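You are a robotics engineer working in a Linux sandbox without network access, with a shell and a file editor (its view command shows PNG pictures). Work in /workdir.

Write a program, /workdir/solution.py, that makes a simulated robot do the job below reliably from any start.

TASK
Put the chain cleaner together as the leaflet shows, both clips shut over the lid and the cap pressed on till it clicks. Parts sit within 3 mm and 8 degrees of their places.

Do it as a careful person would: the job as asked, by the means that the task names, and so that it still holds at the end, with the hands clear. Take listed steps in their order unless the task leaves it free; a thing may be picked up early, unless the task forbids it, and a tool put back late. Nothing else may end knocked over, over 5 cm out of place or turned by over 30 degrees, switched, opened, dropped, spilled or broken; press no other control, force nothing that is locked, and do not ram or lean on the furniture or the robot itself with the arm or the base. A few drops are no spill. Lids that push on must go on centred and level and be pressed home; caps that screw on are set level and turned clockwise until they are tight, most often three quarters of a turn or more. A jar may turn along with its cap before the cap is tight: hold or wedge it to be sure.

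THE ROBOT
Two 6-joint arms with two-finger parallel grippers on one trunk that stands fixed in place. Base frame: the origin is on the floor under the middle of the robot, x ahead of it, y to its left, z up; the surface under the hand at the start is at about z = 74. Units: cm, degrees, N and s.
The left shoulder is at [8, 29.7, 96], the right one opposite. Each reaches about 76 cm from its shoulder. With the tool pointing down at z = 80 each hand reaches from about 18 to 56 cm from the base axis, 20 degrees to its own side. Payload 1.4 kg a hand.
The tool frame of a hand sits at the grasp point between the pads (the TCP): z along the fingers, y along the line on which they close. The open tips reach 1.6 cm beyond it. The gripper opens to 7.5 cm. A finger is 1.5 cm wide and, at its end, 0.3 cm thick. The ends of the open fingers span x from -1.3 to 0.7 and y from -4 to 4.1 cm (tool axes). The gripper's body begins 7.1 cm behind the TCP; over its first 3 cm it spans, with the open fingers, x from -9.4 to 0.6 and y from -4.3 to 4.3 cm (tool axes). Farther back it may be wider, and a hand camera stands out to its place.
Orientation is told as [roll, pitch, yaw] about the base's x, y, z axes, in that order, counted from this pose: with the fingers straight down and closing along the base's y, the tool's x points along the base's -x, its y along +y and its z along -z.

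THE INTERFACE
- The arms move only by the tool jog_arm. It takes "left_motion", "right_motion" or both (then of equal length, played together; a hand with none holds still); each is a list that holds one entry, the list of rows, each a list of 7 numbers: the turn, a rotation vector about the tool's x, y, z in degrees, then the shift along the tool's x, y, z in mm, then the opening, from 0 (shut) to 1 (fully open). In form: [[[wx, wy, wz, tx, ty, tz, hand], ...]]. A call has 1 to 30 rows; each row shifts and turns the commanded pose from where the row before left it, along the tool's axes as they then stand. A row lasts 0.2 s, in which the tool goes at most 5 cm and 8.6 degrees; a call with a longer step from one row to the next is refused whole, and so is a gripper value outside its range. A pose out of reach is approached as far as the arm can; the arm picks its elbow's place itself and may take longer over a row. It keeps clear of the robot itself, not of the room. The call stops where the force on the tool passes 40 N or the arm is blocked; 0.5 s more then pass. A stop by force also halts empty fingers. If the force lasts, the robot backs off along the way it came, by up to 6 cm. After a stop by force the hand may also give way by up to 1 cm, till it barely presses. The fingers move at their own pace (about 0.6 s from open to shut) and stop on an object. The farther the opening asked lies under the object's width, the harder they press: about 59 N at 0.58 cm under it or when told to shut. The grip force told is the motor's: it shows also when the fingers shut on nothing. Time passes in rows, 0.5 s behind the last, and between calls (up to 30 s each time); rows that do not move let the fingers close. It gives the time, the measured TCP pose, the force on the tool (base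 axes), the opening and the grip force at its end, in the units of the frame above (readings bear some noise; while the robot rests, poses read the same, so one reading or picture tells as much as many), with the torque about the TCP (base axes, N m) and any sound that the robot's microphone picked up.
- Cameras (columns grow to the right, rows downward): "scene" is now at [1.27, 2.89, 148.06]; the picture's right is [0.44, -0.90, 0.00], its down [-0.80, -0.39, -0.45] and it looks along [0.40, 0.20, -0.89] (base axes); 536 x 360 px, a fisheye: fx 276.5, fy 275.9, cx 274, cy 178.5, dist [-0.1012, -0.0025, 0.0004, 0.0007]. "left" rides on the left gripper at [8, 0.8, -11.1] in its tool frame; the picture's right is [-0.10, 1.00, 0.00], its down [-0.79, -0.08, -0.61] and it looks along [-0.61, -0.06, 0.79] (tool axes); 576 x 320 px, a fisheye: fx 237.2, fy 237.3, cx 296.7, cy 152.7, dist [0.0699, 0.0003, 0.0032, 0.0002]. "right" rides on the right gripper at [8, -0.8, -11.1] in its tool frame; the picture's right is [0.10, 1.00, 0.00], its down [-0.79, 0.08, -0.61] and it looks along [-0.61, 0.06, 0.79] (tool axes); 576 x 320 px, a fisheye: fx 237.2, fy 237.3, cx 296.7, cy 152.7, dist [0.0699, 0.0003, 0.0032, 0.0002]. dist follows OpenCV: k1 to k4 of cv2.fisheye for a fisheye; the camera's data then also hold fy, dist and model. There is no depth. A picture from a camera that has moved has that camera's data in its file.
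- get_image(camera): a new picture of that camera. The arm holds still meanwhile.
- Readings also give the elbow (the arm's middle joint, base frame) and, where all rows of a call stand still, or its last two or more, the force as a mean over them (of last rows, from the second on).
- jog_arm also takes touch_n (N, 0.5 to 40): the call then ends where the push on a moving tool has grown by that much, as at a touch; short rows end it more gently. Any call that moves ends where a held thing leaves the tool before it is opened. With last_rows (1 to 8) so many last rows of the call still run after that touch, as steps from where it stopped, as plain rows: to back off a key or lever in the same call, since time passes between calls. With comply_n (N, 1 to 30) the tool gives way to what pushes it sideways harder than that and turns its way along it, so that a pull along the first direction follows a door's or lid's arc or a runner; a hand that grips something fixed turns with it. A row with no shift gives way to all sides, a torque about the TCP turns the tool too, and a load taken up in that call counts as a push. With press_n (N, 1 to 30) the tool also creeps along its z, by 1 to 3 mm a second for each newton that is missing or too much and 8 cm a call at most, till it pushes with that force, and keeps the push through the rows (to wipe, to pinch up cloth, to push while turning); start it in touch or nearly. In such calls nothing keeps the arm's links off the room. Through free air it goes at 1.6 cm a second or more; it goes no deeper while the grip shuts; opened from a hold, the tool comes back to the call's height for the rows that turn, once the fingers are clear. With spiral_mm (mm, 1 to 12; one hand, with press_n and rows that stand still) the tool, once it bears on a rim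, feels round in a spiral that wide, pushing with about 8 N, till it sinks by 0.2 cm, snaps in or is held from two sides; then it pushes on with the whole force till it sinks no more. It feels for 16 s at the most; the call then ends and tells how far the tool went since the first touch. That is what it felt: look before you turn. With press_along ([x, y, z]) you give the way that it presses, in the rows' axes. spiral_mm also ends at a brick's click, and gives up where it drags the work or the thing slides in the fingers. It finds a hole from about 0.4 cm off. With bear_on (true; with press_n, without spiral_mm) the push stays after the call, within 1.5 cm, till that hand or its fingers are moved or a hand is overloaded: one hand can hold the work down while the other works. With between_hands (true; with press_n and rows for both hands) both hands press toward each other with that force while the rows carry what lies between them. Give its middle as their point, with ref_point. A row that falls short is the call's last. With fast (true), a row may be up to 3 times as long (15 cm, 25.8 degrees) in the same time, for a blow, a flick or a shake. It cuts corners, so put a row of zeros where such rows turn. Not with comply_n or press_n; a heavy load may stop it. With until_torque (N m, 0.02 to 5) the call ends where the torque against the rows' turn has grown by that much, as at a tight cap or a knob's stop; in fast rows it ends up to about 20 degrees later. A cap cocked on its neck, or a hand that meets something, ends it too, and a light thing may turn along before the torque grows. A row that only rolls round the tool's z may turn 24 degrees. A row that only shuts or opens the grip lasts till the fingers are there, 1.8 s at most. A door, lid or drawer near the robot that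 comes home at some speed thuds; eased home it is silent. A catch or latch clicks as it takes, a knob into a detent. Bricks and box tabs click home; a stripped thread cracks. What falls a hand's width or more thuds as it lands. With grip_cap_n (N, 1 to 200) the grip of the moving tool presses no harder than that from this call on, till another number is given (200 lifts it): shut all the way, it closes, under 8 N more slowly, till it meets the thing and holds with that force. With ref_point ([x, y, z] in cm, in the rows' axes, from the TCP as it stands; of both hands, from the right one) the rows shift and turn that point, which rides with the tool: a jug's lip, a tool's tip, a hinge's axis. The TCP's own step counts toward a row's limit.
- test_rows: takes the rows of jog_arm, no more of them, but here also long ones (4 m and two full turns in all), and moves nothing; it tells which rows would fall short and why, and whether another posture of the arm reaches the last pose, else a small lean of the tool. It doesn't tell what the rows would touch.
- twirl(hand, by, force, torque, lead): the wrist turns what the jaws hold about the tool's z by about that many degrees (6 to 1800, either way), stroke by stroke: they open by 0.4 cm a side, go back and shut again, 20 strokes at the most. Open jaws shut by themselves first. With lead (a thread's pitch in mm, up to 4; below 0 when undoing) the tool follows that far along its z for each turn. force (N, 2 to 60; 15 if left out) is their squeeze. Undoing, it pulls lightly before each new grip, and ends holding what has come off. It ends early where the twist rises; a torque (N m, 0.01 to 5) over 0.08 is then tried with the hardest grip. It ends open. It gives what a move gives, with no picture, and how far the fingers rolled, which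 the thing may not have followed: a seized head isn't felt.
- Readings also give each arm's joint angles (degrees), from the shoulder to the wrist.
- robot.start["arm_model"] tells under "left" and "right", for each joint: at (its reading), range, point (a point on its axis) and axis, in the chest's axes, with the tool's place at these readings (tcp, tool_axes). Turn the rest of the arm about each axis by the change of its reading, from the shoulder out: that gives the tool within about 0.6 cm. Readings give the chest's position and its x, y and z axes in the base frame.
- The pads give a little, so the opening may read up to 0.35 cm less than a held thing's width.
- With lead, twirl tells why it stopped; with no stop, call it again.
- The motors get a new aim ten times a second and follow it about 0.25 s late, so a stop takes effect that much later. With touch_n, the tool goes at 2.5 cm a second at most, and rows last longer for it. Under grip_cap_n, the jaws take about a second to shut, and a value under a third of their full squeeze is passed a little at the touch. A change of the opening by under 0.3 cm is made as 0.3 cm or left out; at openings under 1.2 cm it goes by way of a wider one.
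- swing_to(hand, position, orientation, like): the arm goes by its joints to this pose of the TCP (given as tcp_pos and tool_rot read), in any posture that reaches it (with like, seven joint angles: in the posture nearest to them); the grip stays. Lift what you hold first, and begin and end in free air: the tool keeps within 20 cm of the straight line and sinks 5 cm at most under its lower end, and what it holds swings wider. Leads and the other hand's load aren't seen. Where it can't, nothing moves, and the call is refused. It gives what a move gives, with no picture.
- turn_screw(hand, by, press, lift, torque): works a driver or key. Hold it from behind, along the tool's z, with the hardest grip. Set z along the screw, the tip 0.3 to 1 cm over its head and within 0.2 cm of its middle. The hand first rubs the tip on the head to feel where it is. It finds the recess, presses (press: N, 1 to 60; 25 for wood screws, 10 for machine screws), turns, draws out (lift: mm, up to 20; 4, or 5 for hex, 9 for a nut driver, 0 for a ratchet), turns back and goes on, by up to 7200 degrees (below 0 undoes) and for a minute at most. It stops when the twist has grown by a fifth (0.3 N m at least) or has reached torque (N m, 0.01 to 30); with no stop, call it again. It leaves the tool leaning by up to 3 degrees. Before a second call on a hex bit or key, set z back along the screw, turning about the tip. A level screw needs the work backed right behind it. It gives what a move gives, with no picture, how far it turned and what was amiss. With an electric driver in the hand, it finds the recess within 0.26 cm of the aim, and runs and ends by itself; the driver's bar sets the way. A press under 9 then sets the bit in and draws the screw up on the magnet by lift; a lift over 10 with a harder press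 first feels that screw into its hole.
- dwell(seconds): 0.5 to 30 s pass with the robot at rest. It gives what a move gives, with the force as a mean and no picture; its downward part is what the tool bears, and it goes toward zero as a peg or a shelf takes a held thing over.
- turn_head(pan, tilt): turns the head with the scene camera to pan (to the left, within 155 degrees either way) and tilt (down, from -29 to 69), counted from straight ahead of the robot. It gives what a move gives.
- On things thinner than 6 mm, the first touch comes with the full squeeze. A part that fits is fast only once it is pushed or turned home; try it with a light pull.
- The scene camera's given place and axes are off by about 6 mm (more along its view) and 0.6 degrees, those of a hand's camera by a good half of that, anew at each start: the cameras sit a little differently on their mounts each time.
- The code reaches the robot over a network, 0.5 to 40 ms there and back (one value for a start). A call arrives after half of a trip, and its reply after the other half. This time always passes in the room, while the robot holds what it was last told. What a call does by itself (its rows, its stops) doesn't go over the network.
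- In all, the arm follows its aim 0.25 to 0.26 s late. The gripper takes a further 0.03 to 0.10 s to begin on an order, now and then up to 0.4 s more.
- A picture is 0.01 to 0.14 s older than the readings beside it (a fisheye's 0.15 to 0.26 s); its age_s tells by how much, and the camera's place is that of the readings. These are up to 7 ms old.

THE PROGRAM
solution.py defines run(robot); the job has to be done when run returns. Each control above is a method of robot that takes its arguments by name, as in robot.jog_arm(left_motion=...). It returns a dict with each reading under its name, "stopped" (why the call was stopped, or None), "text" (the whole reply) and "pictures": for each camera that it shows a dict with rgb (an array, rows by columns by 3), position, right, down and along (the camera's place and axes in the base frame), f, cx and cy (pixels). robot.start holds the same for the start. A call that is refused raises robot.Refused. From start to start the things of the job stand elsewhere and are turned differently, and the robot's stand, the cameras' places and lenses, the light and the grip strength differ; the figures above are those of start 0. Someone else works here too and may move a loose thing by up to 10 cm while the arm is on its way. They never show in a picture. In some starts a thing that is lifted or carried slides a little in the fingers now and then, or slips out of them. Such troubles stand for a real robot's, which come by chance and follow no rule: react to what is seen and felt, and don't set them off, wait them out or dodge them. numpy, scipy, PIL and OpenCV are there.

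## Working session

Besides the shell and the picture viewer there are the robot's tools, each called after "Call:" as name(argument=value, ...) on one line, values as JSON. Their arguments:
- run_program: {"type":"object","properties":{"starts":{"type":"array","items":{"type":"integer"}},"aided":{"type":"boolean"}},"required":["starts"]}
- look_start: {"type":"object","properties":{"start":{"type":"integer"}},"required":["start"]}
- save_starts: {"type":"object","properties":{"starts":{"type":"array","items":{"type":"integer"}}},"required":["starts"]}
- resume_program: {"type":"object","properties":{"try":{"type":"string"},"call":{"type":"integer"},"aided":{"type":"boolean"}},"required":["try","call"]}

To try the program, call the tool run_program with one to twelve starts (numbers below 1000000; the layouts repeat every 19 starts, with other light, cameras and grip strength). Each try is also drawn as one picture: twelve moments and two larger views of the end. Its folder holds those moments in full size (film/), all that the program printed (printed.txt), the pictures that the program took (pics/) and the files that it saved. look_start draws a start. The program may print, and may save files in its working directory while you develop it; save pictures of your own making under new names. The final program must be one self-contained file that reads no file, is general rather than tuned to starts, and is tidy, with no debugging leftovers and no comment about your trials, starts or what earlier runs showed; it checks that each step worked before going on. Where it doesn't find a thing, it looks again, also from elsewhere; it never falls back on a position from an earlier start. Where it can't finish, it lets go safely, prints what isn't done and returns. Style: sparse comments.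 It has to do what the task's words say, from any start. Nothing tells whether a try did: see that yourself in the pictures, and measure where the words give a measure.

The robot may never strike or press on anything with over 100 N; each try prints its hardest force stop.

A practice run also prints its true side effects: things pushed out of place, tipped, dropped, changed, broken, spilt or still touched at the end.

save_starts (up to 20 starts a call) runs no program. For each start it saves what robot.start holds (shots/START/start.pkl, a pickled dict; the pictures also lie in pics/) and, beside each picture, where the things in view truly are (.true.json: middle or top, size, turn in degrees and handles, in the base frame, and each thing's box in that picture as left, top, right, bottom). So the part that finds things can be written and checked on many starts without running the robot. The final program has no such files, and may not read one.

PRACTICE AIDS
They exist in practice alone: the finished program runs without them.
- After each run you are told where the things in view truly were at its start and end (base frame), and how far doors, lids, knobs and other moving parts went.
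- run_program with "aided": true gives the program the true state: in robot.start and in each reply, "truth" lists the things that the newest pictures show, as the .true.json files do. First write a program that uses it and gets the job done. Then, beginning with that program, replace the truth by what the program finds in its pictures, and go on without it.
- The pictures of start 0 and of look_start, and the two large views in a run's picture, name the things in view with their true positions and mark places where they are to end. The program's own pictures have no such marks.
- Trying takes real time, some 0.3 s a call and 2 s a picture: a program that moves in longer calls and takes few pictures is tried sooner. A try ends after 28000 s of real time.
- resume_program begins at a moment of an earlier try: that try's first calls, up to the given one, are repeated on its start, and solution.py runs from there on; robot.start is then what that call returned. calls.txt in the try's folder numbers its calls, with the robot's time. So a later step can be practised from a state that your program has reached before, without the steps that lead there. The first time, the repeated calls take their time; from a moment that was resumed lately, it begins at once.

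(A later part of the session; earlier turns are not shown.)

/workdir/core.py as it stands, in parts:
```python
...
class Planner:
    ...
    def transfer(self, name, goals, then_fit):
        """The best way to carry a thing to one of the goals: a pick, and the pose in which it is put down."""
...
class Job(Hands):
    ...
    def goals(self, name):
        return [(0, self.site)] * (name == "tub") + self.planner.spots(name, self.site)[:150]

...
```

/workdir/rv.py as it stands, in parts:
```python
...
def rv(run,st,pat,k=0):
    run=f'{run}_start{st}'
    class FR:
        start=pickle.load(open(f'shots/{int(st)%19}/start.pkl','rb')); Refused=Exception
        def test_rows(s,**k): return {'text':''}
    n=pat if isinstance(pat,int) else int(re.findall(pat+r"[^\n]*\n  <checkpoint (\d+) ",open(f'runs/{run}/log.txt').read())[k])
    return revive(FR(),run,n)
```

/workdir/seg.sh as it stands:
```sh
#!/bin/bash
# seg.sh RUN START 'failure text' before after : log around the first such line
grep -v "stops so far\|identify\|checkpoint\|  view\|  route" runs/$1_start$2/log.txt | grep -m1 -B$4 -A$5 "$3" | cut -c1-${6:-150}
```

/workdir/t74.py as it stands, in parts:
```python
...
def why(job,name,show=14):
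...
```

```bash
cd /workdir && cat src/j_plan.py
```

```text
# ---------------------------------------------------------------- planning

AROUND = range(0, 360, 15)
# Ways to grip: point in the thing, how far the tips go past it, width, turns of the tool, cost.
# The first one, with its first turn, is the grip for fitting the part.
WHEEL_GRIPS = [((0, 0, 1.25), 0.4, 1.8, (0,), 0), ((0, 0, 0.1), 0.6, 3.3, (90, 270), 1)]
GRIPS = {
    "tub": [((-2.7, 0, 4.2), 0.6, 4.4, (0, 180), 0), ((3.6, 0, 4.3), 0.6, 4.4, (0, 180), 1.5)],
    "magnet": [((0, 0, 1.75), 0.45, 1.6, (270,), 0)],
    "sponge": [((0, 0, 4.85), 0.45, 3.6, (0,), 0), ((0, 0, 4.2), 0.6, 2.0, (90,), 0.3),
               ((0, 0, 4.9), 0.65, 4.0, range(10, 175, 5), 2)],
    "brush": WHEEL_GRIPS,
    "paddle": WHEEL_GRIPS,
    "handle": [((0, 0.3, 1.1), 0.7, 2.1, (270, 90), 0)],
    "lid": [((-1.5, 0, 2.25), 0.5, 4.4, (0,), 0), ((0, 0, 3.4), 0.4, 1.3, AROUND[:12], 1.5)],
    "cap": [((0, 0, 0.75), 0.45, 2.1, (0,), 0)],
}
FITTING_TILTS = {"magnet": (-8, 0), "handle": (-3, 5), "sponge": (0, 15), "lid": (0, 12), "cap": (0, 15)}
TILTS = (0, 15, 30, 40, 46, 50, 56, 60, 64, -15)
RAISING_TILTS = (-38, -44, -50)
END_OVER_END = {"sponge": shift(z=5.37) @ turn(x=180)}
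APART = 3.0
WRISTS = np.array([(8.7, y, z) for y in (-17.3, 17.3) for z in (16, 24)])  # over the tub, while the hand leans for a clip
LENS = (8.4, 0, -12)
BALLS = np.array([[*LENS, 2.4], [3.5, 0, -12, 2.2], [-4.4, 0, -9.5, 5.2], [-4.4, 0, -15, 4.2]])
FINGER_BALLS = np.array([[0, 0.2, 0.9, 0.9], [-0.9, 0.4, -1, 1.6], [-1.2, 1.1, -4.3, 2.2], [-4, 0.9, -3.8, 2.0], [-8, 1.2, -5.2, 2.1]])


def grasp(point, depth, yaw, tilt):
    return shift(*point) @ turn(z=yaw) @ turn(y=-tilt) @ pose(DOWN) @ shift(z=depth - 1.6)


def symmetries(kind, lying):
    turns = [turn(z=a) for a in {0: AROUND, 180: (0, 180), 360: (0,)}[PERIOD.get(kind, 180)]]
    if kind in REST:
        return [S @ turn(y=-a) for S in turns for a in TILTS]
    return turns + [END_OVER_END[kind] @ S for S in turns if lying]


def other(hand):
    return HANDS[hand == "left"]


def home(q):
    return np.r_[min(q[0], 50), PARK[1:5], q[5]]


class Pick:
    def __init__(self, cost, hand, symmetry, grip, width):
        self.cost, self.hand, self.symmetry, self.grip, self.width = cost, hand, symmetry, grip, width
        self.opening = min(OPEN, width + 1.7)


class Planner:
    def __init__(self, rig, finder):
        self.rig, self.world, self.finder = rig, rig.world, finder
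        self.random = np.random.default_rng(0)
        self.stubborn = Counter()  # how often no way was found to move a thing
        self.fingers = [MODELS[name][0].cloud for name in ("finger+", "finger-")]

    def obstacles(self, *without):
        return [b for b in self.world.bodies() if b[0] not in HANDS + without and self.world.root(b[0]) not in without]

    @staticmethod
    def distance(p, obstacles):
        d = np.full(len(p), 9.0)
        for _, solid, T, _ in obstacles:
            near = np.linalg.norm(p - apply(T, solid.centre), axis=1) < solid.radius + 7
            if near.any():
                d[near] = np.minimum(d[near], solid.distance(apply(inv(T), p[near])))
        return d

    def balls(self, hand, q, width):
        """The arm and hand as spheres: centres and radii."""
        _, joints, T = self.rig.arms[hand].kin.chain(q)
        own = np.concatenate([BALLS] + [(FINGER_BALLS + (0, width / 2, 0, 0)) * (1, s, 1, 1) for s in (-1, 1)])
        links = np.concatenate([np.linspace(a, b, 6)[1:] for a, b in zip(joints[1:5], joints[2:])])
        return apply(self.world.base(hand)[0], np.r_[apply(T, own[:, :3]), links]), np.r_[own[:, 3], np.full(len(links), 4.2)]

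    def claim(self, hand, q=None, width=None):
        """The spheres where the robot reckons them, with the room that it keeps around its links."""
        arm = self.rig.arms[hand]
        read = arm.q if q is None else q - self.world.joint_error(hand, q, np.zeros(6))
        centres, radii = self.balls(hand, read, arm.width if width is None else width)
        return apply(inv(self.world.base(hand)[0]), centres), radii + (np.arange(len(radii)) >= 14)

    @staticmethod
    def apart(a, b):
        return (np.linalg.norm(a[0][:, None] - b[0], axis=2) - a[1][:, None] - b[1]).min()

    def near_body(self, hand, q):
        centres, radii = self.balls(hand, q, OPEN)
        return q[2] > 142 or q[0] > 70 or (centres[:14, 0] - radii[:14]).min() < 17

    def strain(self, hand, T, margin=2.0):
        """Joint angles for a pose and a cost that grows toward the joints' limits, or None."""
        q = self.rig.solve(hand, T, margin)
        if q is None:
            return None
        kin = self.rig.arms[hand].kin
        room = np.r_[np.minimum(q - kin.low, kin.high - q), q[2] - 25, 150 - q[2], 75 - q[0]].clip(0)
        return q, np.exp(-room / 8).sum() + (abs(q[4] - 90) / 70) ** 2 + (q[5] / 170) ** 2

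    def hand_cost(self, hand, T, opening, obstacles, near_body=np.inf, margin=0.3):
        """Cost of bringing the hand down to a pose; infinite where it would not fit."""
        found = self.strain(hand, T)
        if found is None or self.rig.solve(hand, shift(z=4) @ T) is None:
            return np.inf
        tips = np.concatenate([apply(T @ shift(y=s * opening / 2), cloud) for s, cloud in zip((1, -1), self.fingers)])
        centres, radii = (np.delete(v, np.s_[4:14], 0) for v in self.balls(hand, found[0], opening))
        fine = min(self.distance(tips + (0, 0, up), obstacles).min() for up in (0, 2))
        coarse = (np.minimum(self.distance(centres, obstacles), centres[:, 2] - TABLE) - radii).min()
        clutter = min(self.finder.clearance(tips).min(), (self.finder.clearance(centres) - radii).min())
        if fine < margin or coarse < 0.2 or tips[:, 2].min() < TABLE + 0.1 or clutter < -3:
            return np.inf
        return (found[1] + (tilt_of(T) / 45) ** 2 + 1.5 * max(0, 1.2 - fine) + max(0, 1.5 - coarse)
                + 1.2 * max(0, 1.5 - clutter) + (near_body if self.near_body(hand, found[0]) else 0))

    def permitted(self, hand, T, opening):
        ends = [self.rig.solve(hand, shift(z=up) @ T, -2) for up in (4, -0.3)]
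        if ends[0] is None or ends[1] is None:
            return False
        path = self.rig.joint_path(hand, [home(ends[0])] + ends)
        return not any(self.near_body(hand, q) for q in ends) or self.rig.hindrance(hand, path, opening) in (None, "arm")

    def picks(self, name, hand, fitting, count=1, at=None):
        """Ways to take a thing, best first."""
        thing = self.world.things[name]
        at, obstacles, out = self.world.pose(name) if at is None else at, self.obstacles(name), []
        rolls, lying = thing.kind in REST, thing.kind in END_OVER_END and at[2, 2] < 0.5
        for i, (point, depth, width, yaws, cost) in enumerate(GRIPS[thing.kind][:1 if fitting else None]):
            tilts = FITTING_TILTS.get(thing.kind, (0,)) if fitting or (rolls and i == 0) else RAISING_TILTS if lying else TILTS
            for symmetry in [np.eye(4)] if rolls and i else symmetries(thing.kind, lying):
                for yaw in yaws[:1 if fitting else None]:
                    for k, tilt in enumerate(tilts):
                        T = at @ symmetry @ grasp(point, depth, yaw, tilt)
                        if thing.parent is None and abs(T[2, 1]) > 0.2:
                            continue
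                        low = apply(T, np.array([[0.55, 0, 1.6], [-0.55, 0, 1.6]]))[:, 2].min()
                        T = shift(z=max(0, TABLE + 0.28 - low)) @ T
                        pick = Pick(cost + 0.4 * k * fitting, hand, symmetry, inv(at @ symmetry) @ T, width)
                        pick.cost += self.hand_cost(hand, T, pick.opening, obstacles, np.inf if fitting else 1.5, 0.0 if thing.parent else 0.3)
                        out.append(pick)
        out = sorted((p for p in out if p.cost < np.inf), key=lambda p: p.cost)[:40]
        return list(islice((p for p in out if self.permitted(hand, at @ p.symmetry @ p.grip, p.opening)), count))

    def work_zone(self, tub):
        """Points on the table that the tub, its handle and the fingers around them need."""
        zone = np.r_[np.mgrid[-8:9:2, -5:6:2].reshape(2, -1).T, np.mgrid[-6:-1:2, -12:-5:2].reshape(2, -1).T, [[6, -7], [8, -7]]]
        return apply(tub, np.c_[zone, np.full(len(zone), 0.8)])

    def near(self, points, gap, but):
        """The loose things within a gap of some points, the nearest first."""
        gaps = {name: self.distance(points, [b for b in self.obstacles() if self.world.root(b[0]) == name]).min()
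                for name, thing in self.world.things.items() if name != but and thing.T is not None and thing.parent is None}
        return [name for name in sorted(gaps, key=gaps.get) if gaps[name] < gap]

    def in_the_way(self, tub):
        return self.near(self.work_zone(tub), 1.6, "tub")

    def work_cost(self, tub):
        """How awkward it is to fit the parts with the tub in this pose."""
        offset = tub[:2, 3] - self.rig.arms["left"].kin.foot
        radius, azimuth = np.linalg.norm(offset), np.degrees(np.arctan2(offset[1], offset[0]))
        room = self.finder.clearance(np.r_[self.work_zone(tub), apply(tub, box(9, 11, -2, 2, 6.5, 6.5))]).min()
        wrist_room = self.finder.clearance(apply(tub, WRISTS)).min()
        return (((radius - 31) / 6) ** 2 + ((azimuth + 24) / 16) ** 2 + (wrap(yaw_of(tub) - azimuth) / 12) ** 2
                + 4 * max(0, 2 - room) + 0.8 * max(0, 5.5 - wrist_room) + 3 * max(0, 35.5 - tub[0, 3]))

    def site_cost(self, tub):
        return self.work_cost(tub) + sum(1.5 + 3 * self.stubborn[name] for name in self.in_the_way(tub))

    def work_pose(self):
        foot = self.rig.arms["left"].kin.foot
        poses = [shift(*foot, TABLE) @ turn(z=a) @ shift(x=r) for a in range(-44, 5, 4) for r in np.arange(27, 40, 1.5)]
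        return min(sorted(poses, key=self.work_cost)[:60], key=self.site_cost)

    def spots(self, name, site):
        """Free places on the table near the left arm, best first: cost and pose.
        They lie off the site for the work, and for the tub on the way to it."""
        thing, obstacles, out = self.world.things[name], self.obstacles(name), []
        zone, cloud = self.work_zone(site), self.world.cloud(name)[::3]
        foot = self.rig.arms["left"].kin.foot
        for x, y in np.mgrid[24:66:2.5, -19:54:2.5].reshape(2, -1).T:
            radius = np.linalg.norm((x, y) - foot)
            for yaw in range(0, min(PERIOD.get(thing.kind, 180), 360) or 1, 30) if 24 < radius < 56 else ():
                T = thing.on_table(x, y, yaw)
                p = apply(T, cloud)
                room, cost = self.finder.clearance(p * (1, 1, 0)).min() - 1, ((radius - 36) / 11) ** 2
                if name == "tub":
                    cost += 4.5 + abs(wrap(yaw - yaw_of(site))) / 60 + np.linalg.norm((x, y) - site[:2, 3]) / 15
                else:
                    room = min(room, np.linalg.norm(p[:, None, :2] - zone[:, :2], axis=2).min() - 0.5)
                if room > 1.5:
                    room = min(room, self.distance(p, obstacles).min())
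                if room > 1.5:
                    out.append((cost + 0.5 * max(0, 4.5 - room), T))
        return sorted(out, key=lambda t: t[0])

    def transfer(self, name, goals, then_fit):
        """The best way to carry a thing to one of the goals: a pick, and the pose in which it is put down."""
        thing, obstacles = self.world.things[name], self.obstacles(name)
        picks = sorted((p for hand in HANDS for p in self.picks(name, hand, False, 8)), key=lambda p: p.cost)
        turns = np.arange(0, 360, PERIOD.get(thing.kind, 180) or 30)
        best = (np.inf, None, None)
        for cost, goal in goals:
            if not picks or cost + picks[0].cost > best[0]:
                break
            ways = []
            for pick in picks:
                for T in (goal @ turn(z=a) @ (pick.symmetry if thing.kind in REST else np.eye(4)) for a in turns):
                    found = self.strain(pick.hand, T @ pick.grip)
                    if found is not None:
                        ways.append((pick.cost + found[1], pick, T))
            for _, pick, T in sorted(ways, key=lambda w: w[0])[:3]:
                total = cost + pick.cost + 0.7 * self.hand_cost(pick.hand, T @ pick.grip, pick.opening, obstacles)
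                if total < best[0] and then_fit:
                    total += min([p.cost for p in self.picks(name, "left", True, at=goal)] + [8])
                if total < best[0]:
                    best = total, pick, T
        return best

    def set_down(self, name, goals):
        """The best of the goals for a thing as it is held."""
        thing, obstacles = self.world.things[name], self.obstacles(name)
        turns, ways = np.arange(0, 360, PERIOD.get(thing.kind, 180) or 30), []
        for cost, goal in goals:
            for T in (goal @ turn(z=a) for a in turns):
                found = self.strain(thing.parent, T @ inv(thing.T))
                ways += [] if found is None else [(cost + found[1], cost, T)]
        ways = [(cost + self.hand_cost(thing.parent, T @ inv(thing.T), thing.width + 1.5, obstacles), T)
                for _, cost, T in sorted(ways, key=lambda w: w[0])[:60]]
        return min(ways + [(1e3, None)], key=lambda w: w[0])[1]

    def room(self, centres, radii, obstacles):
        free = np.minimum(self.distance(centres, obstacles), self.finder.clearance(centres))
        return (np.minimum(free, centres[:, 2] - TABLE) - radii).min()

    def view(self, hand, points, wish, opening=OPEN, keep_clear=(), blockers=(), aside=0):
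        """Joint angles from which the hand's camera sees some points well. wish gives the cost of a direction."""
        mount, obstacles, now = self.world.mounts[hand], self.obstacles(), self.rig.joints(hand)
        target, picture = points.mean(0), self.world.latest[hand]
        low, high = np.array([(19, -360, 17, -100, 12, -aside), (36, 720, 88, 100, 22, aside)])

        def judge(choice):
            distance, azimuth, elevation, roll, above, beside = choice
            sight = turn(z=azimuth) @ turn(y=elevation - 90) @ turn(z=roll) @ pose(DOWN)
            eye = shift(*target) @ sight @ shift(z=-distance)
            tool = eye @ turn(x=beside) @ turn(y=above) @ shift(*-mount[:3, 3])
            found = self.strain(hand, tool, 4)
            if found is None:
                return np.inf, None, choice
            (q, cost), eye = found, eye[:3, 3]
            claim = self.claim(hand, q, opening)
            fault = max(0, 3.3 - self.room(*self.balls(hand, q, opening), obstacles)) + 3 * self.near_body(hand, q)
            fault += max([0] + [APART + 0.6 - self.apart(claim, b) for b in keep_clear])
            fault += sum(3 * (solid.hit(apply(inv(T), eye), (target - eye)[None] @ T[:3, :3])[0] < 1) for _, solid, T, _ in blockers)
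            cost += distance / 6 + wish(sight[:3, 2]) + np.abs(q - now).sum() / 400 + (beside / 60) ** 2
            cost += 0.3 * max(0, 1 - self.finder.clearance(np.linspace(eye, target + (0, 0, 4), 6)).min())
            cost += 4 * np.mean(~picture.shows(picture.project(apply(inv(tool @ mount), points)), 10))
            return cost + 4 * fault, q if fault < 0.6 else None, choice

        found = [judge(self.random.uniform(low, high)) for _ in range(500)]
        for size in (1, 1, 0.6, 0.6, 0.3, 0.3) if keep_clear else (0.6,):
            found = sorted(found, key=lambda t: t[0])[:10]
            found += [judge(np.clip(self.random.normal(choice, size * np.array([3, 20, 8, 20, 3, 12])), low, high))
                      for _, _, choice in found for _ in range(12)]
        say("      view", min(found, key=lambda t: t[0])) if keep_clear else 0  #D
        return min([t[:2] for t in found if t[1] is not None] + [(np.inf, None)], key=lambda t: t[0])

    def burden(self, hand, q, width):
        """The spheres of an arm together with the points of what it holds."""
        centres, radii = self.balls(hand, q, width)
        for name, thing in self.world.things.items():
            if thing.parent == hand:
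                cloud = apply(self.rig.tool_at(hand, q) @ thing.T, self.world.cloud(name)[::4])
                centres, radii = np.r_[centres, cloud], np.r_[radii, np.zeros(len(cloud))]
        return centres, radii

    def margins(self, hand, path, ends):
        """The way gone at each point of a path, and the room that is wanted there."""
        points = [self.rig.tool_at(hand, q)[:3, 3] for q in path]
        gone = np.r_[0, np.cumsum(np.linalg.norm(np.diff(points, axis=0), axis=1))]
        return gone, np.minimum(3.0, np.minimum(ends[0] + 0.3 * gone, ends[1] + 0.3 * (gone[-1] - gone)) - 0.4)

    def low_ways(self, hand, goal, width, ends):
        """Paths that rise only where something stands, so that a load has not far to fall. The lowest comes first."""
        rig, start, obstacles, out = self.rig, self.rig.joints(hand), self.obstacles(hand), []
        first, middle, last = (rig.tool_at(hand, q) for q in (start, (start + goal) / 2, goal))
        across = unit(np.cross(last[:3, 3] - first[:3, 3], (0, 0, 1)))
        for via in (rig.solve(hand, shift(*d * across) @ middle) for d in (0, -5, 5, -10, 10)):
            if via is not None:
                path = [start] + rig.joint_path(hand, [via, goal], 0)
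                gone, needed = self.margins(hand, path, ends)
                rises = [next((h for h in range(20) if self.room(centres + (0, 0, h), radii, obstacles) > least + 0.3), 20)
                         for (centres, radii), least in zip((self.burden(hand, q, width) for q in path), needed)]
                rises = (rises - 0.8 * np.abs(gone[:, None] - gone)).max(1)
                path = [rig.solve(hand, shift(z=h) @ rig.tool_at(hand, q)) for q, h in zip(path, rises)]
                if all(q is not None for q in path):
                    out.append(rig.joint_path(hand, path[:1]) + path[1:-1] + list(np.linspace(path[-1], goal, int(rises[-1] / 2) + 2)))
        return sorted(out, key=lambda path: sum(rig.tool_at(hand, q)[2, 3] - TABLE - 4 for q in path))

    def high_ways(self, hand, goal):
        rig, start = self.rig, self.rig.joints(hand)

        def raised(q, height):
            T = rig.tool_at(hand, q)
            up = rig.solve(hand, shift(z=max(0, TABLE + height - T[2, 3])) @ T)
            return [] if up is None or T[2, 3] > TABLE + height - 1 else [up]

        both = [home(start), home(goal)]
        return [rig.joint_path(hand, raised(start, height) + vias + raised(goal, height) + [goal])
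                for height, vias in ((0, []), (12, []), (15, []), (18, []), (14, both[:1]), (14, both[1:]), (14, both), (0, both))]

    def route(self, hand, goal, opening, shun):
        """A joint path to the goal that keeps clear of the table's things, its distance from the other arm,
        and what would still hinder it."""
        rig, obstacles, partner = self.rig, self.obstacles(hand), self.claim(other(hand))
        width = rig.arms[hand].width if opening is None else opening
        laden = any(thing.parent == hand for thing in self.world.things.values())

        def room(q):
            spheres = self.burden(hand, q, width)
            return self.room(*spheres, obstacles), min(self.apart(b, partner) for b in (spheres, self.claim(hand, q, width)))

        ends, best = (room(rig.joints(hand))[0], room(goal)[0]), (-np.inf,)
        for path in (self.low_ways(hand, goal, width, ends) if laden else []) + self.high_ways(hand, goal):
            free, apart = np.array([room(q) for q in path]).T
            worth, apart, hindrance = min(0, (free - self.margins(hand, path, ends)[1]).min() + 0.5 * laden), apart.min(), None
            if worth > best[0] and (apart < 8 or any(self.near_body(hand, q) for q in path)):
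                hindrance = rig.hindrance(hand, path, width)
                worth, apart = worth - 50 * (hindrance not in (None, "arm")), min(apart, -8) if hindrance == "arm" else apart
            worth += shun * min(0, apart - APART)
            if worth > best[0]:
                best = worth, path, apart, hindrance
            if worth == 0:
                break
        say("      route", hand, round(best[0], 1), len(best[1]), round(best[2], 1)) if best[0] < 0 else 0  #D
        return best[1:]
```

```bash
cd /workdir && cat src/i_find.py; cat t75.py; cat rv.py
```

```text
# ---------------------------------------------------------------- finding things

CELLS = np.moveaxis(np.mgrid[10:90.0, -50:70.0], 0, 2)
CELLS = np.dstack([CELLS, np.full(CELLS.shape[:2], TABLE)])


def in_reach(p):
    return (p[..., 0] > 17) & (p[..., 0] < 84) & (p[..., 1] > -38) & (p[..., 1] < 58)


class Finder:
    """Searches pictures for the things, and maps what else stands on the table."""

    def __init__(self, world):
        self.world = world
        self.bare = np.zeros(CELLS.shape[:2], bool)
        self.seen, self.paper, self.paint = (self.bare.copy() for _ in range(3))
        self.eye, self.room, self.glimpses = None, None, []

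    def covered(self, eye, bodies):
        rays = (CELLS - eye).reshape(-1, 3)
        hidden = sum(np.isfinite(solid.hit(apply(inv(T), eye), rays @ T[:3, :3])) for _, solid, T, _ in bodies)
        return ndimage.binary_dilation(hidden.reshape(self.bare.shape) > 0, np.ones((3, 3)), 2)

    def map(self, picture):
        camera = self.world.camera(picture)[0]
        uv = picture.project(apply(inv(camera), CELLS))
        free = picture.shows(uv, 6) & (unit(CELLS - camera[:3, 3])[..., 2] < -0.5)
        free &= ~self.covered(camera[:3, 3], self.world.bodies())
        self.bare |= free & (sample(picture.likeness("table"), uv) > 0.5)
        self.paint |= free & (sample(picture.likeness("paint"), uv) > 0.5)
        if picture.camera == "scene":
            self.eye = camera[:3, 3]
            self.seen |= free
            self.paper |= free & (sample(picture.likeness("paper"), uv) > 0.5)
        self.build()

    def explain(self, name):
        self.seen &= ~self.covered(self.eye, [b for b in self.world.bodies() if b[0] == name])
        self.build()

    def block(self, points):
        """Marks the table under some points as taken."""
        near = np.linalg.norm(CELLS[:, :, None, :2] - points[::3, :2], axis=3).min(2) < 1.5
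        self.seen, self.bare = self.seen | near, self.bare & ~near
        self.build()

    def past_front_edge(self):
        """The cells on the table or behind it. Before it the head camera sees the floor."""
        cells = np.argwhere(ndimage.binary_opening(self.bare))
        if len(cells) < 100:
            return np.ones_like(self.bare)
        outline = cv2.convexHull(np.int32(np.r_[cells, cells + 9 * (cells + CELLS[0, 0, :2] - self.eye[:2])][:, ::-1]))
        return cv2.fillConvexPoly(np.zeros(self.bare.shape, np.uint8), outline, 1) > 0

    def build(self):
        """Large white patches are upright sheets, painted ones may be stands; the other clutter counts as low."""
        clutter = ndimage.binary_opening(self.seen & ~self.bare, np.ones((2, 2)))
        standing = clutter & self.past_front_edge()
        sheets = ndimage.label(ndimage.binary_closing(self.paper & ~self.bare, iterations=3) & standing)[0]
        large = np.bincount(sheets.ravel())[sheets] * (sheets > 0) > 130
        tall = ndimage.binary_dilation(ndimage.binary_fill_holes(large), iterations=3, mask=clutter)
        stands = ndimage.binary_dilation(ndimage.binary_opening(self.paint & standing, np.ones((2, 2))), iterations=2)
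        self.room = [ndimage.distance_transform_edt(~m) - ndimage.distance_transform_edt(m) if m.any() else np.full(m.shape, 99)
                     for m in (clutter, stands, tall)]

    def clearance(self, p):
        """Distance of points from the clutter."""
        at = (p[:, :2] - CELLS[0, 0, :2])[:, ::-1]
        low, stands, tall = (sample(np.float32(room), at) for room in self.room)
        z = p[:, 2] - TABLE
        return np.min([np.maximum(low, z - 4.2), np.maximum(stands, z - 17), np.maximum(tall + 0.15 * z, z - 28)], 0)

    def blind_spots(self):
        """Places all over the table, beginning with those where most is unexplained."""
        table = ndimage.binary_closing(self.bare, iterations=5) & in_reach(CELLS)
        doubt, spots = ndimage.gaussian_filter(np.float32(table & ~self.bare), 3) + 1e-3 * table, []
        while doubt.max() > 5e-4 and len(spots) < 10:
            spots.append(CELLS[np.unravel_index(doubt.argmax(), doubt.shape)])
            doubt[np.linalg.norm(CELLS - spots[-1], axis=2) < 14] = 0
        return spots

    def seeds(self, picture, camera, thing, rest, others):
        """Places on the table where a patch of the thing's colour lies."""
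        solid = thing.solids[0][0]
        centre = apply(rest, solid.centre)
        uv = np.moveaxis(np.mgrid[:picture.size[1], :picture.size[0]][::-1], 0, 2)[::2, ::2]
        spots = on_plane(camera, picture.ray(uv), TABLE + centre[2])
        usable = in_reach(spots) & picture.shows(uv)
        if picture.camera in HANDS:
            usable = usable * np.clip(2 - np.linalg.norm(spots - camera[:3, 3], axis=2) / 27, 0, 1)
        if not usable.any():
            return []
        size = min(solid.radius, 0.4 * solid.radius + 0.6) * picture.focal[0] / (camera[2, 3] - TABLE) / 1.3
        like = np.max([picture.likeness(s.colour) for s, _ in self.world.assembly(thing.name) if s.radius >= solid.radius], 0)
        wood = picture.likeness("wood")
        response = cv2.GaussianBlur(like, (0, 0), 0.5 * size) * cv2.GaussianBlur(wood, (0, 0), 2 * size + 1)
        response = response[::2, ::2] * usable
        peaks = (response == ndimage.maximum_filter(response, 2 * int(0.6 * size + 1) + 1)) & (response > 0.05)
        spots = spots[peaks][np.argsort(-response[peaks])]
        for _, other, T, _ in others:
            spots = spots[~(other.hit(apply(inv(T), camera[:3, 3]), (spots - camera[:3, 3]) @ T[:3, :3]) < 1.1)]
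        return spots[:6]

    def rate(self, picture, camera, thing, T, others, window):
        """Score of a pose on the table, and the pose slid to where it fits best."""
        mine = [(None, solid, T @ local, None) for solid, local in self.world.assembly(thing.name)]
        centre = apply(T, mine[0][1].centre)
        scale = picture.focal[0] / np.linalg.norm(centre - camera[:3, 3])
        score, offset, share = self.world.match(picture, camera, mine, others, window * scale, on_wood=True)
        moved = on_plane(camera, picture.ray(picture.project(apply(inv(camera), centre)) + offset), centre[2])
        return score * min(1.0, 0.3 + share), shift(*(moved - centre)) @ T

    def settle(self, picture, camera, thing, T, others, period):
        """The best few turns and shifts of a pose on the table, with their scores."""
        def turned(T, angle, window):
            centre = apply(T, thing.solids[0][0].centre)
            return self.rate(picture, camera, thing, shift(*centre) @ turn(z=angle) @ shift(*-centre) @ T, others, window)

        tries = [turned(T, a, 0.4 + 0.5 * thing.solids[0][0].radius) for a in np.arange(0, max(min(period, 180), 1), 22.5)]
        scores = np.array([score for score, _ in tries])
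        peaks = (scores >= np.maximum(np.roll(scores, 1), np.roll(scores, -1))) & (scores > max(0.2, 0.88 * scores.max()))
        out = []
        for i in np.flatnonzero(peaks)[:3]:
            for flip in (0, 180) if period == 360 else (0,):
                best = turned(tries[i][1], flip, 1.0)
                for angle in (10, 5, 2.5) if period else ():
                    best = max([best] + [turned(best[1], a, 0.5) for a in (-angle, angle)], key=lambda t: t[0])
                out.append(best)
        return out

    def search(self, picture, name):
        """Poses on the table at which the picture may show the thing, best first."""
        thing, camera = self.world.things[name], self.world.camera(picture)[0]
        others = [b for b in self.world.bodies() if b[0] != name and self.world.root(b[0]) != name]
        solid, out = thing.solids[0][0], []
        for fallen, rest in enumerate(thing.rests):
            found, period = [], 180 if fallen else PERIOD.get(thing.kind, 180)
            for spot in self.seeds(picture, camera, thing, rest, others):
                if all(np.linalg.norm(spot - apply(T, solid.centre)) > 0.8 * solid.radius for _, T in found):
                    found += self.settle(picture, camera, thing, shift(*spot[:2], TABLE) @ rest, others, period)
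            out += found
        return sorted(out, key=lambda t: -t[0])

    def identify(self, picture, name):
        """Takes the thing into the world if a hand's picture shows it beyond doubt."""
        world, thing = self.world, self.world.things[name]
        before, fits = (world.x.copy(), world.P.copy(), thing.parent, thing.T), []
        found = self.search(picture, name)[:4 * len(thing.rests)]
        for score, T in found:
            reverse = PERIOD.get(thing.kind) == 360 and T[:3, 0] @ found[0][1][:3, 0] < -0.9
            if (found[0][0] if reverse else score) > 0.42 and np.linalg.norm(T[:3, 3] - picture.given[:3, 3]) < 46:
                world.put(name, None, T, np.zeros(6))
                world.loosen(name, spread(2, 2, 0.01, 0.1, 0.1, 6), pose(T[:3, :3].T))
                if name == "paddle":
                    world.turn_blades(picture)
                x, P, share = world.fit(picture, [name], slide=False)
                others = [b for b in world.bodies(x) if b[0] != name and world.root(b[0]) != name]
                quality = (share[name] or 0) + self.rate(picture, world.camera(picture, x)[0], thing, world.frame(name, x)[0], others, 0)[0]
                say("      identify", name, T[:2, 3], round(yaw_of(T)), round(score, 2), round(quality, 2), "" if T[2, 2] > 0.9 else T[2, :3])  #D
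                fits.append((quality, T, x, P))
                world.things["paddle"].shape(MODELS["paddle"])
        world.x, world.P, thing.parent, thing.T = before
        if not fits:
            return False
        quality, T, x, P = max(fits, key=lambda fit: fit[0])
        rivals = [fit[0] for fit in fits if PERIOD.get(thing.kind) == 360 and fit[1][:3, 0] @ T[:3, 0] < 0]
        least = 1.15 if name == "paddle" and T[2, 2] > 0.9 else 1.2 if name == "tub" else 1.3
        expected = thing.last is not None and np.linalg.norm(T[:2, 3] - thing.last[:2]) < 14
        least -= min(0.4, 0.08 + 0.12 * thing.sought) if expected else min(0.24, 0.08 * thing.sought)
        too_far = np.linalg.norm(T[:3, 3] - picture.given[:3, 3]) - 24 - 1.7 * thing.solids[0][0].radius
        if quality < max([least + 0.1 * np.clip(too_far, 0, 3.2)] + [rival + 0.08 for rival in rivals]):
            self.glimpses += [(name, T[:3, 3])] * bool(quality > least)
            return False
        thing.parent, thing.T = None, T
        world.accept(x, P)
        self.explain(name)
        return True
from t54 import *
import glob
run,st=sys.argv[1],int(sys.argv[2]); job=rv(run,st,sys.argv[3])
a=mapim(job).copy(); b=cv2.imread(sorted(glob.glob(f'runs/{run}_start{st}/pics/*scene.png'))[3]); b=cv2.resize(b,(596,400))
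cv2.imwrite('tmp/s.png',np.hstack([a,b]))
from off import *
import sys,re
exec(open('dev.py').read().replace("def say(*a):","def say_(*a):"))
say=core.say=lambda *a:None
core.checkpoint=lambda *a:None
def rv(run,st,pat,k=0):
    run=f'{run}_start{st}'
    class FR:
        start=pickle.load(open(f'shots/{int(st)%19}/start.pkl','rb')); Refused=Exception
        def test_rows(s,**k): return {'text':''}
    n=pat if isinstance(pat,int) else int(re.findall(pat+r"[^\n]*\n  <checkpoint (\d+) ",open(f'runs/{run}/log.txt').read())[k])
    return revive(FR(),run,n)
```

```bash
cd /workdir && export OMP_NUM_THREADS=1 OPENBLAS_NUM_THREADS=1; cat t54.py | head -20; cat t74.py; python3 t75.py 045 91 'FAILED the lid is out'; cp tmp/s.png tmp/a.png; python3 t75.py 045 92 'FAILED the left hand cannot'; cp tmp/s.png tmp/b.png;  python3 t75.py 045 102 'FAILED the left hand cannot'; python3 -c "
import cv2,numpy as np
cv2.imwrite('tmp/s.png',np.vstack([cv2.imread(f'tmp/{n}.png') for n in 'abs']))"; ./seg.sh 045 92 'FAILED' 30 4; grep -n "move \|STEP\|FAILED" runs/045_start102/log.txt | head -30
```

```text
from rv import *
def mapim(job):
    f=job.finder; w=job.world; s=5
    im=np.zeros(f.bare.shape+(3,),np.uint8); im[f.seen]=60; im[f.bare]=(120,170,200)
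    for r,c in zip(f.room,((0,160,0),(255,0,0),(0,0,255))): im[r<0]=c
    im=cv2.resize(im,None,fx=s,fy=s,interpolation=cv2.INTER_NEAREST)
    for n,t in w.things.items():
        if w.known(n):
            for p in apply(w.pose(n),t.cloud()): cv2.circle(im,(int((p[1]+50.5)*s),int((p[0]-9.5)*s)),1,(255,255,255),-1)
    return im[::-1,::-1]
if __name__=='__main__':
    job=rv('038',39,r"STEP fit \('sponge")
    a=mapim(job); b=cv2.imread('shots/1/pics/000_scene.png') 
    import glob; b=cv2.imread(sorted(glob.glob('runs/038_start39/pics/*scene.png'))[1]); b=cv2.resize(b,(596,400))
    cv2.imwrite('tmp/s.png',np.hstack([a,b]))
from rv import *
np.set_printoptions(precision=1,suppress=True,linewidth=200)
def why(job,name,show=14):
  w=job.world; P=job.planner; at=w.pose(name); print(at[:3,3],yaw_of(at)); kind=KINDS[name]; obstacles=P.obstacles(name)
  for hand in HANDS:
    kin=job.rig.arms[hand].kin; print(hand,np.linalg.norm(at[:2,3]-kin.foot),w.x[w.slot['arm',hand]][:9],[round(p.cost,1) for p in P.picks(name,hand,False,8)]); n=0
    for i,(point,depth,width,yaws,cost) in enumerate(GRIPS[kind]):
      for S in [np.eye(4)] if kind in REST and i else symmetries(kind,False):
        for yaw in yaws:
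          for tilt in TILTS+(68,72):
            T=at@S@grasp(point,depth,yaw,tilt); q=kin.inverse(inv(w.base(hand)[0])@T,-4)
            if q is None or abs(T[2,1])>.2: continue
            c,r=P.balls(hand,q,width+1.7); n+=1
            tips=np.concatenate([apply(T@shift(y=s*(width+1.7)/2),cl) for s,cl in zip((1,-1),P.fingers)])
            if n<show: print(i,yaw,tilt,q[:4],(q-w.joint_error(hand,q,np.zeros(6)))[:4],'cam %.1f fine %.1f coarse %.1f clutter %.1f'%((c[0,2]-TABLE-r[0]),P.distance(tips,obstacles).min(),(P.distance(c,obstacles)-r)[:4].min(),(job.finder.clearance(c)-r).min()),job.rig.solve(hand,shift(z=4)@T) is not None,round(P.hand_cost(hand,T,width+1.7,obstacles),1))
if __name__=='__main__':
  job=rv('043',85,r"STEP fit \('lid",0); job.world.put('lid',None,job.things['lid'].on_table(68,-3.5,87),np.zeros(6)); job.finder.build(); why(job,"lid",0)
  print(job.planner.transfer('lid',job.goals('lid'),True)[0])
    DOWN 0 2.96 2.77 [0.6, -0.4, 1.3]
      MOVED sponge 0.51 0.9
      [165] l sponge 0.92 tub 0.72 rel.err [ 0.6 -0.3 -1.5] -0.1 true [ 1.7  2.4 30.5] y0 t10
      [166] r sponge 0.92 tub 0.82 rel.err [ 0.5 -0.3 -1.6] -0.1 true [ 1.7  2.4 30.5] y0 t10
    DOWN 1 2.92 2.29 [5.6, -4.3, 4.7]
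      MOVED sponge 0.67 0.9
      [168] l sponge 0.92 tub 0.76 rel.err [ 0.9 -0.  -0.9] -0.0 true [-0.5  2.1 31.5] y0 t5
      [169] r sponge 0.94 tub 0.80 rel.err [ 0.7 -0.  -0.7] -0.0 true [-0.5  2.1 31.5] y0 t5
    DOWN 2 3.07 2.46 [-2.2, 1.5, 3.6]
      MOVED sponge 0.67 0.9
      [171] l sponge 0.89 tub 0.76 rel.err [ 1.1  0.6 -0.6] -0.1 true [ 0.1  1.3 31.5] y0 t5
      [172] r sponge 0.93 tub 0.81 rel.err [ 0.6  0.5 -0.3] -0.0 true [ 0.1  1.3 31.5] y0 t5
    DOWN 3 3.12 2.43 [-0.3, -0.7, 3.2]
      MOVED sponge 0.66 0.9
      [174] l sponge 0.88 tub 0.73 rel.err [-0.7 -0.2  0.1] -0.1 true [ 2.3  1.6 30.5] y0 t13
      [175] r sponge 0.90 tub 0.80 rel.err [ 0.3 -0.2 -0.3] -0.0 true [ 2.3  1.6 30.5] y0 t13
    DOWN 4 3.09 2.13 [-0.2, -0.1, 1.5]
      MOVED sponge 0.68 0.9
      [177] l sponge 0.79 tub 0.57 rel.err [ 3.5 -0.4  4.7] -0.2 true [ 1.5  1.  30.5] y0 t10
      MOVED sponge 0.13 0.55
      [178] r sponge 0.83 tub 0.87 rel.err [ 0.7 -0.4  4.6] -0.2 true [ 1.5  1.  30.5] y0 t10
    DOWN 5 3.54 2.71 [-0.8, -0.7, 2.5]
      [180] l sponge 0.71 tub 0.25 rel.err [ 6.1 -2.2  5.7] -0.3 true [ 3.1  2.1 30.5] y0 t11
      MOVED sponge 0.1 0.55
      [181] r sponge 0.78 tub 0.83 rel.err [ 1.7 -2.   4.7] -0.1 true [ 3.1  2.1 30.5] y0 t11
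    DOWN 6 3.57 2.72 [-2.7, 1.5, 2.3]
      [183] l sponge 0.66 tub 0.02 rel.err [10.6 -1.   5.9] -1.6 true [-5.4  4.8 32.5] y2 t4
      MOVED sponge 0.44 0.55
      [184] r sponge 0.84 tub 0.79 rel.err [ 1.3 -1.7  5.3] -0.9 true [-5.4  4.8 32.5] y2 t4
    DOWN 7 3.78 2.97 [-4.3, 4.0, 6.3]
  FAILED the left hand cannot reach there
  FAILED there is no place for the sponge
  FAILED there is no place for the sponge
  FAILED there is no place for the sponge
  FAILED there is no place for the sponge
3:STEP prepare () 0
34:STEP fit ('magnet',) 0
36:  move brush 1 left 0.2 [31.5 28.5] -30
46:  move tub right 0.4 [35.9  4.9] -40
90:STEP fit ('sponge',) 0
92:  move sponge left 0.6 [44.  13.5] -150
137:STEP fit ('brush 1',) 0
167:STEP fit ('paddle',) 0
198:STEP fit ('brush 2',) 0
226:STEP fit ('handle',) 0
262:STEP fit ('lid',) 0
264:  move lid left 0.4 [41.5 16. ] -30
310:STEP shut_clip (1,) 0
313:  FAILED the left hand cannot reach there
315:STEP shut_clip (1,) 1
318:  FAILED the left hand cannot reach there
320:STEP shut_clip (1,) 2
323:  FAILED the left hand cannot reach there
325:STEP shut_clip (1,) 3
328:  FAILED the left hand cannot reach there
330:STEP shut_clip (1,) 4
333:  FAILED the left hand cannot reach there
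335:STEP shut_clip (1,) 5
338:  FAILED the left hand cannot reach there
340:STEP shut_clip (1,) 6
343:  FAILED the left hand cannot reach there
345:STEP shut_clip (1,) 7
348:  FAILED the left hand cannot reach there
350:STEP shut_clip (1,) 8
353:  FAILED the left hand cannot reach there
```

View /workdir/tmp/s.png

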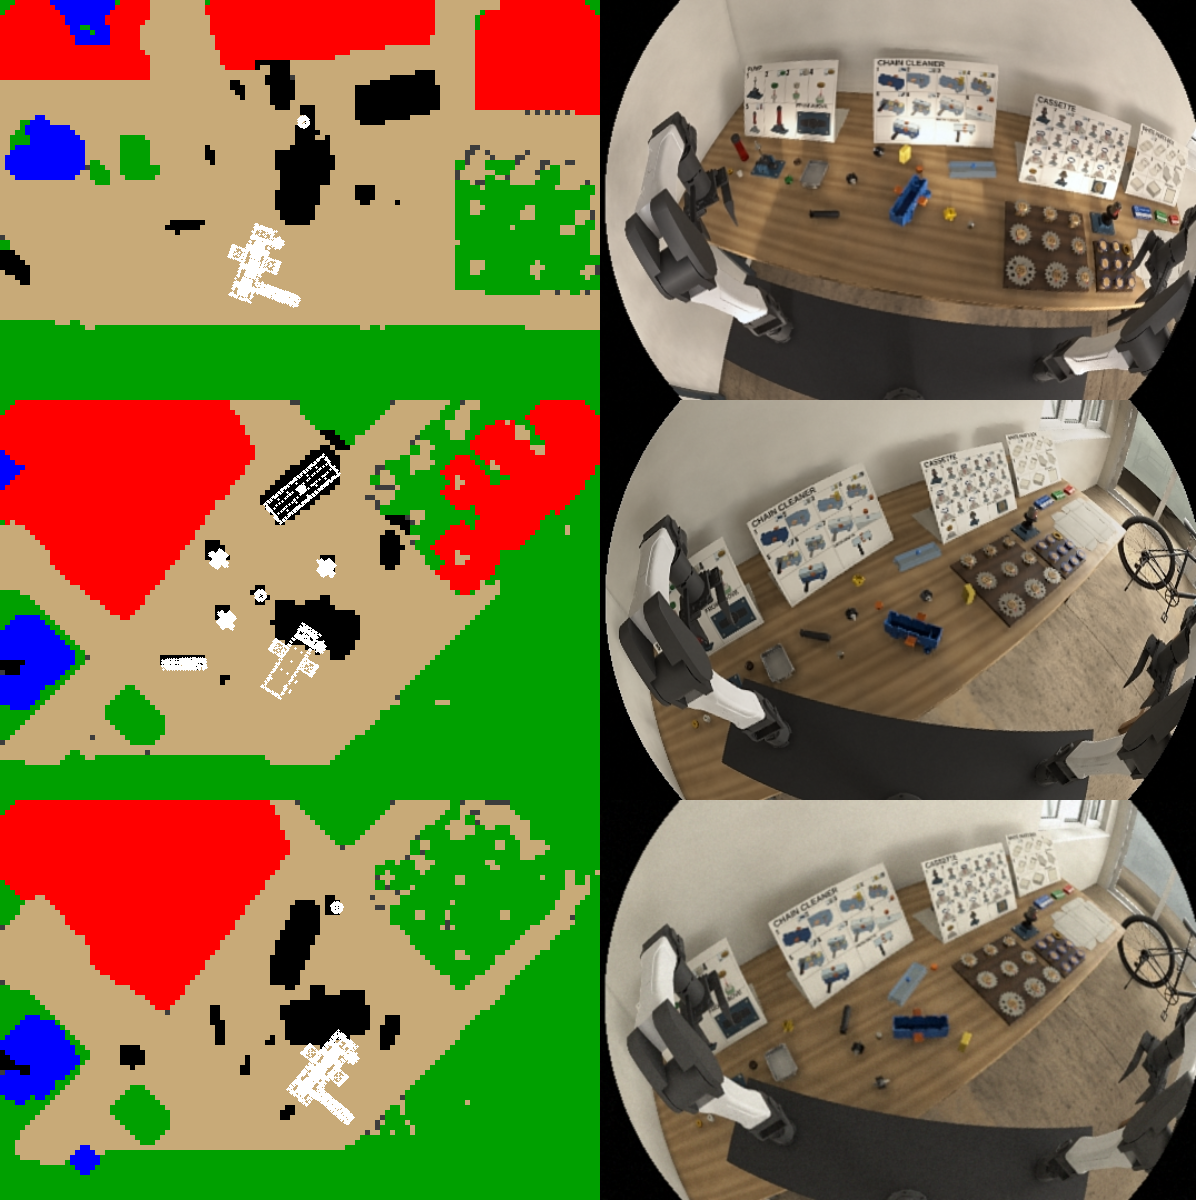

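```bash
cd /workdir && export OMP_NUM_THREADS=1 OPENBLAS_NUM_THREADS=1; cat > t77.py <<'E'
from t74 import *
job=rv('045',91,r"STEP fit \('lid",0); why(job,"lid",30)
print(job.planner.transfer('lid',job.goals('lid'),True)[0])
E
python3 t77.py; ./seg.sh 045 92 'DOWN 0 2.96' 22 0; cat src/e_kin.py | sed -n 1,74p
```

```text
      [127] r sponge 0.93 tub 0.67 err [ 6.1  2.1 -0. ] 0.4
      [132] l sponge 0.91 tub 0.85 err [2.7 0.4 0. ] -0.4
      [134] l sponge 0.88 tub 0.90 err [2.2 0.3 0. ] -0.3
      [136] l sponge 0.82 tub 0.89 err [2.2 0.3 0. ] -0.3
    took sponge width 2.36 8.6
      MOVED sponge 0.77 0.9
      [138] l sponge 0.94 err [ 4.2 -1.2 -3.6] 0.8
      [140] l sponge 0.94 err [ 3.6 -1.6 -3.8] 0.8
      [142] l sponge 0.92 tub 0.80 rel.err [ 2.1  0.2 -5.7] 0.5 true [-4.4  2.  77.5] y0 t1
      [147] l sponge 0.96 tub 0.80 rel.err [ 2.1  0.2 -5.9] 0.6 true [-4.4  2.  77.5] y0 t1
      [148] r sponge 0.60 tub 0.78 rel.err [ 1.   0.2 -4. ] 0.7 true [-4.4  2.  77.5] y0 t1
      [150] l sponge 0.94 tub 0.74 rel.err [ 1.2  0.9 -4.2] 0.4 true [-3.9  1.2 54.5] y0 t1
      [151] r sponge 0.64 tub 0.79 rel.err [ 0.7  0.9 -3.5] 0.4 true [-3.9  1.2 54.5] y0 t1
      [153] l sponge 0.92 tub 0.74 rel.err [ 0.4  0.7 -3.2] 1.3 true [-3.3  0.3 40.5] y-1 t1
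      [154] r sponge 0.89 tub 0.80 rel.err [ 0.2  0.7 -3. ] 1.4 true [-3.3  0.3 40.5] y-1 t1
      [157] l sponge 0.95 tub 0.73 rel.err [ 1.6 -0.1 -3.2] 0.3 true [-1.3  1.6 38.5] y0 t0
      MOVED tub 0.47 0.55
      [158] r sponge 0.88 tub 0.83 rel.err [ 0.9 -1.1 -3.2] 0.2 true [-1.3  1.6 38.5] y0 t0
    HOP sponge 0 2 [0. 0. 0.] [-1.2  0.1 -0.7] -3.3
      [162] l sponge 0.96 tub 0.75 rel.err [ 0.4 -0.4 -3. ] 0.5 true [-1.9  2.4 32.5] y-1 t0
      [163] r sponge 0.88 tub 0.81 rel.err [ 0.1 -0.3 -2.8] 0.4 true [-1.9  2.4 32.5] y-1 t0
    IN? -2.9
    DOWN 0 2.96 2.77 [0.6, -0.4, 1.3]


# ---------------------------------------------------------------- arms

JOINTS = [0, 1, 3, 4, 5, 6]


class Kinematics:
    def __init__(self, start, hand):
        model = start["arm_model"][hand]
        chest = np.array(start["chest position"])
        self.at = np.array(model["at"])[JOINTS]
        self.low, self.high = np.array(model["range"], float)[JOINTS].T
        self.points = np.array(model["point"])[JOINTS] + chest
        self.axes = unit(np.array(model["axis"])[JOINTS])
        self.tool = pose(Rotation.from_matrix(np.array(model["tool_axes"]).T).as_matrix(), model["tcp"] + chest)
        self.square = np.array([0, 0, 90, 0, 90, 0.0])
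        axes, points, tool = self.chain(self.square)
        wrist = np.array([points[4, 0], points[0, 1], points[5, 2]])
        self.foot, self.shoulder = points[0, :2], points[1, ::2] - (points[0, 0], 0)
        self.links = np.diff(np.r_[points[1:4], [wrist]][:, ::2], axis=0) @ (1, -1j)
        self.wrist, self.level = apply(inv(tool), wrist), tool[:3, :3]
        self.signs = np.sign(axes.sum(1))

    def chain(self, q):
        T, axes, points = np.eye(4), [], []
        for a, p, angle in zip(self.axes, self.points, np.radians(q - self.at)):
            axes.append(T[:3, :3] @ a)
            points.append(apply(T, p))
            R = rot(a * angle)
            T = T @ pose(R, p - R @ p)
        return np.array(axes), np.array(points), T @ self.tool

    def forward(self, q):
        return self.chain(q)[2]

    def jacobian(self, q, about=None):
        """Motion of a point (the TCP if none is given) and turn in radians, for each joint's degree."""
        axes, points, T = self.chain(q)
        about = T[:3, 3] if about is None else about
        return np.r_[np.cross(axes, about - points).T, axes.T] * np.pi / 180

    def gravity(self, q):
        axes, p, T = self.chain(q)
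        masses = ((1.3, (p[1] + p[2]) / 2), (1.0, (p[2] + p[3]) / 2), (0.45, (p[3] + p[4]) / 2),
                  (0.4, p[5]), (0.8, apply(T, np.array([-3.5, 0, -11]))))
        moment = [sum(m * (c - p[j]) for m, c in masses[max(j - 1, 0):]) for j in range(6)]
        return (np.cross(moment, (0, 0, -0.0981)) * axes).sum(1)

    def inverse(self, T, margin=0.0):
        """The elbow-up joint angles for a pose, or None."""
        wrist = apply(T, self.wrist)
        dx, dy = wrist[:2] - self.foot
        azimuth = np.arctan2(dy, dx)
        R = rot((0, 0, -azimuth)) @ T[:3, :3] @ self.level.T
        pitch, side, roll = np.arctan2(-R[2, 0], R[0, 0]), np.arcsin(R[1, 0].clip(-1, 1)), np.arctan2(-R[1, 2], R[1, 1])
        goal = (np.array([np.hypot(dx, dy), wrist[2]]) - self.shoulder) @ (1, -1j) - self.links[2] * np.exp(1j * pitch)
        (a, b), d = np.abs(self.links[:2]), abs(goal)
        if not abs(a - b) + 1 < d < (a + b) * np.cos(np.radians(4 + margin)):
            return None
        upper = a * np.exp(1j * (np.angle(goal) - np.arccos((a * a + d * d - b * b) / (2 * a * d))))
        lean, fore = np.angle(upper / self.links[0]), np.angle((goal - upper) / self.links[1])
        q = self.square + self.signs * wrap(np.degrees([azimuth, lean, fore - lean, pitch - fore, side, roll]))
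        return q if ((q > self.low + margin) & (q < self.high - margin)).all() else None

    def read(self, reply, hand):
        """Joint angles, sharpened with the finer reading of the tool's place."""
        q = np.array(reply[hand + "_joint angles"])[JOINTS]
        R = Rotation.from_euler("xyz", reply[hand + "_tool_rot"], degrees=True).as_matrix() @ DOWN
        T = self.forward(q)
        weight = np.repeat([1 / 0.006, 1 / np.radians(0.03)], 3)
        J = self.jacobian(q) * weight[:, None]
        miss = np.r_[reply[hand + "_tcp_pos"] - T[:3, 3], rotvec(R @ T[:3, :3].T)] * weight
        return q + np.linalg.solve(J.T @ J + np.eye(6) / 0.03 ** 2, J.T @ miss)Traceback (most recent call last):
  File "/workdir/t77.py", line 2, in <module>
    job=rv('045',91,r"STEP fit \('lid",0); why(job,"lid",30)
                                           ~~~^^^^^^^^^^^^^^
  File "/workdir/t74.py", line 4, in why
    w=job.world; P=job.planner; at=w.pose(name); print(at[:3,3],yaw_of(at)); kind=KINDS[name]; obstacles=P.obstacles(name)
                                   ~~~~~~^^^^^^
  File "/workdir/core.py", line 547, in pose
    return self.frame(name)[0]
           ~~~~~~~~~~^^^^^^
  File "/workdir/core.py", line 531, in frame
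    raise Moved(f"the {name} is not where it was")
core.Moved: the lid is not where it was
```

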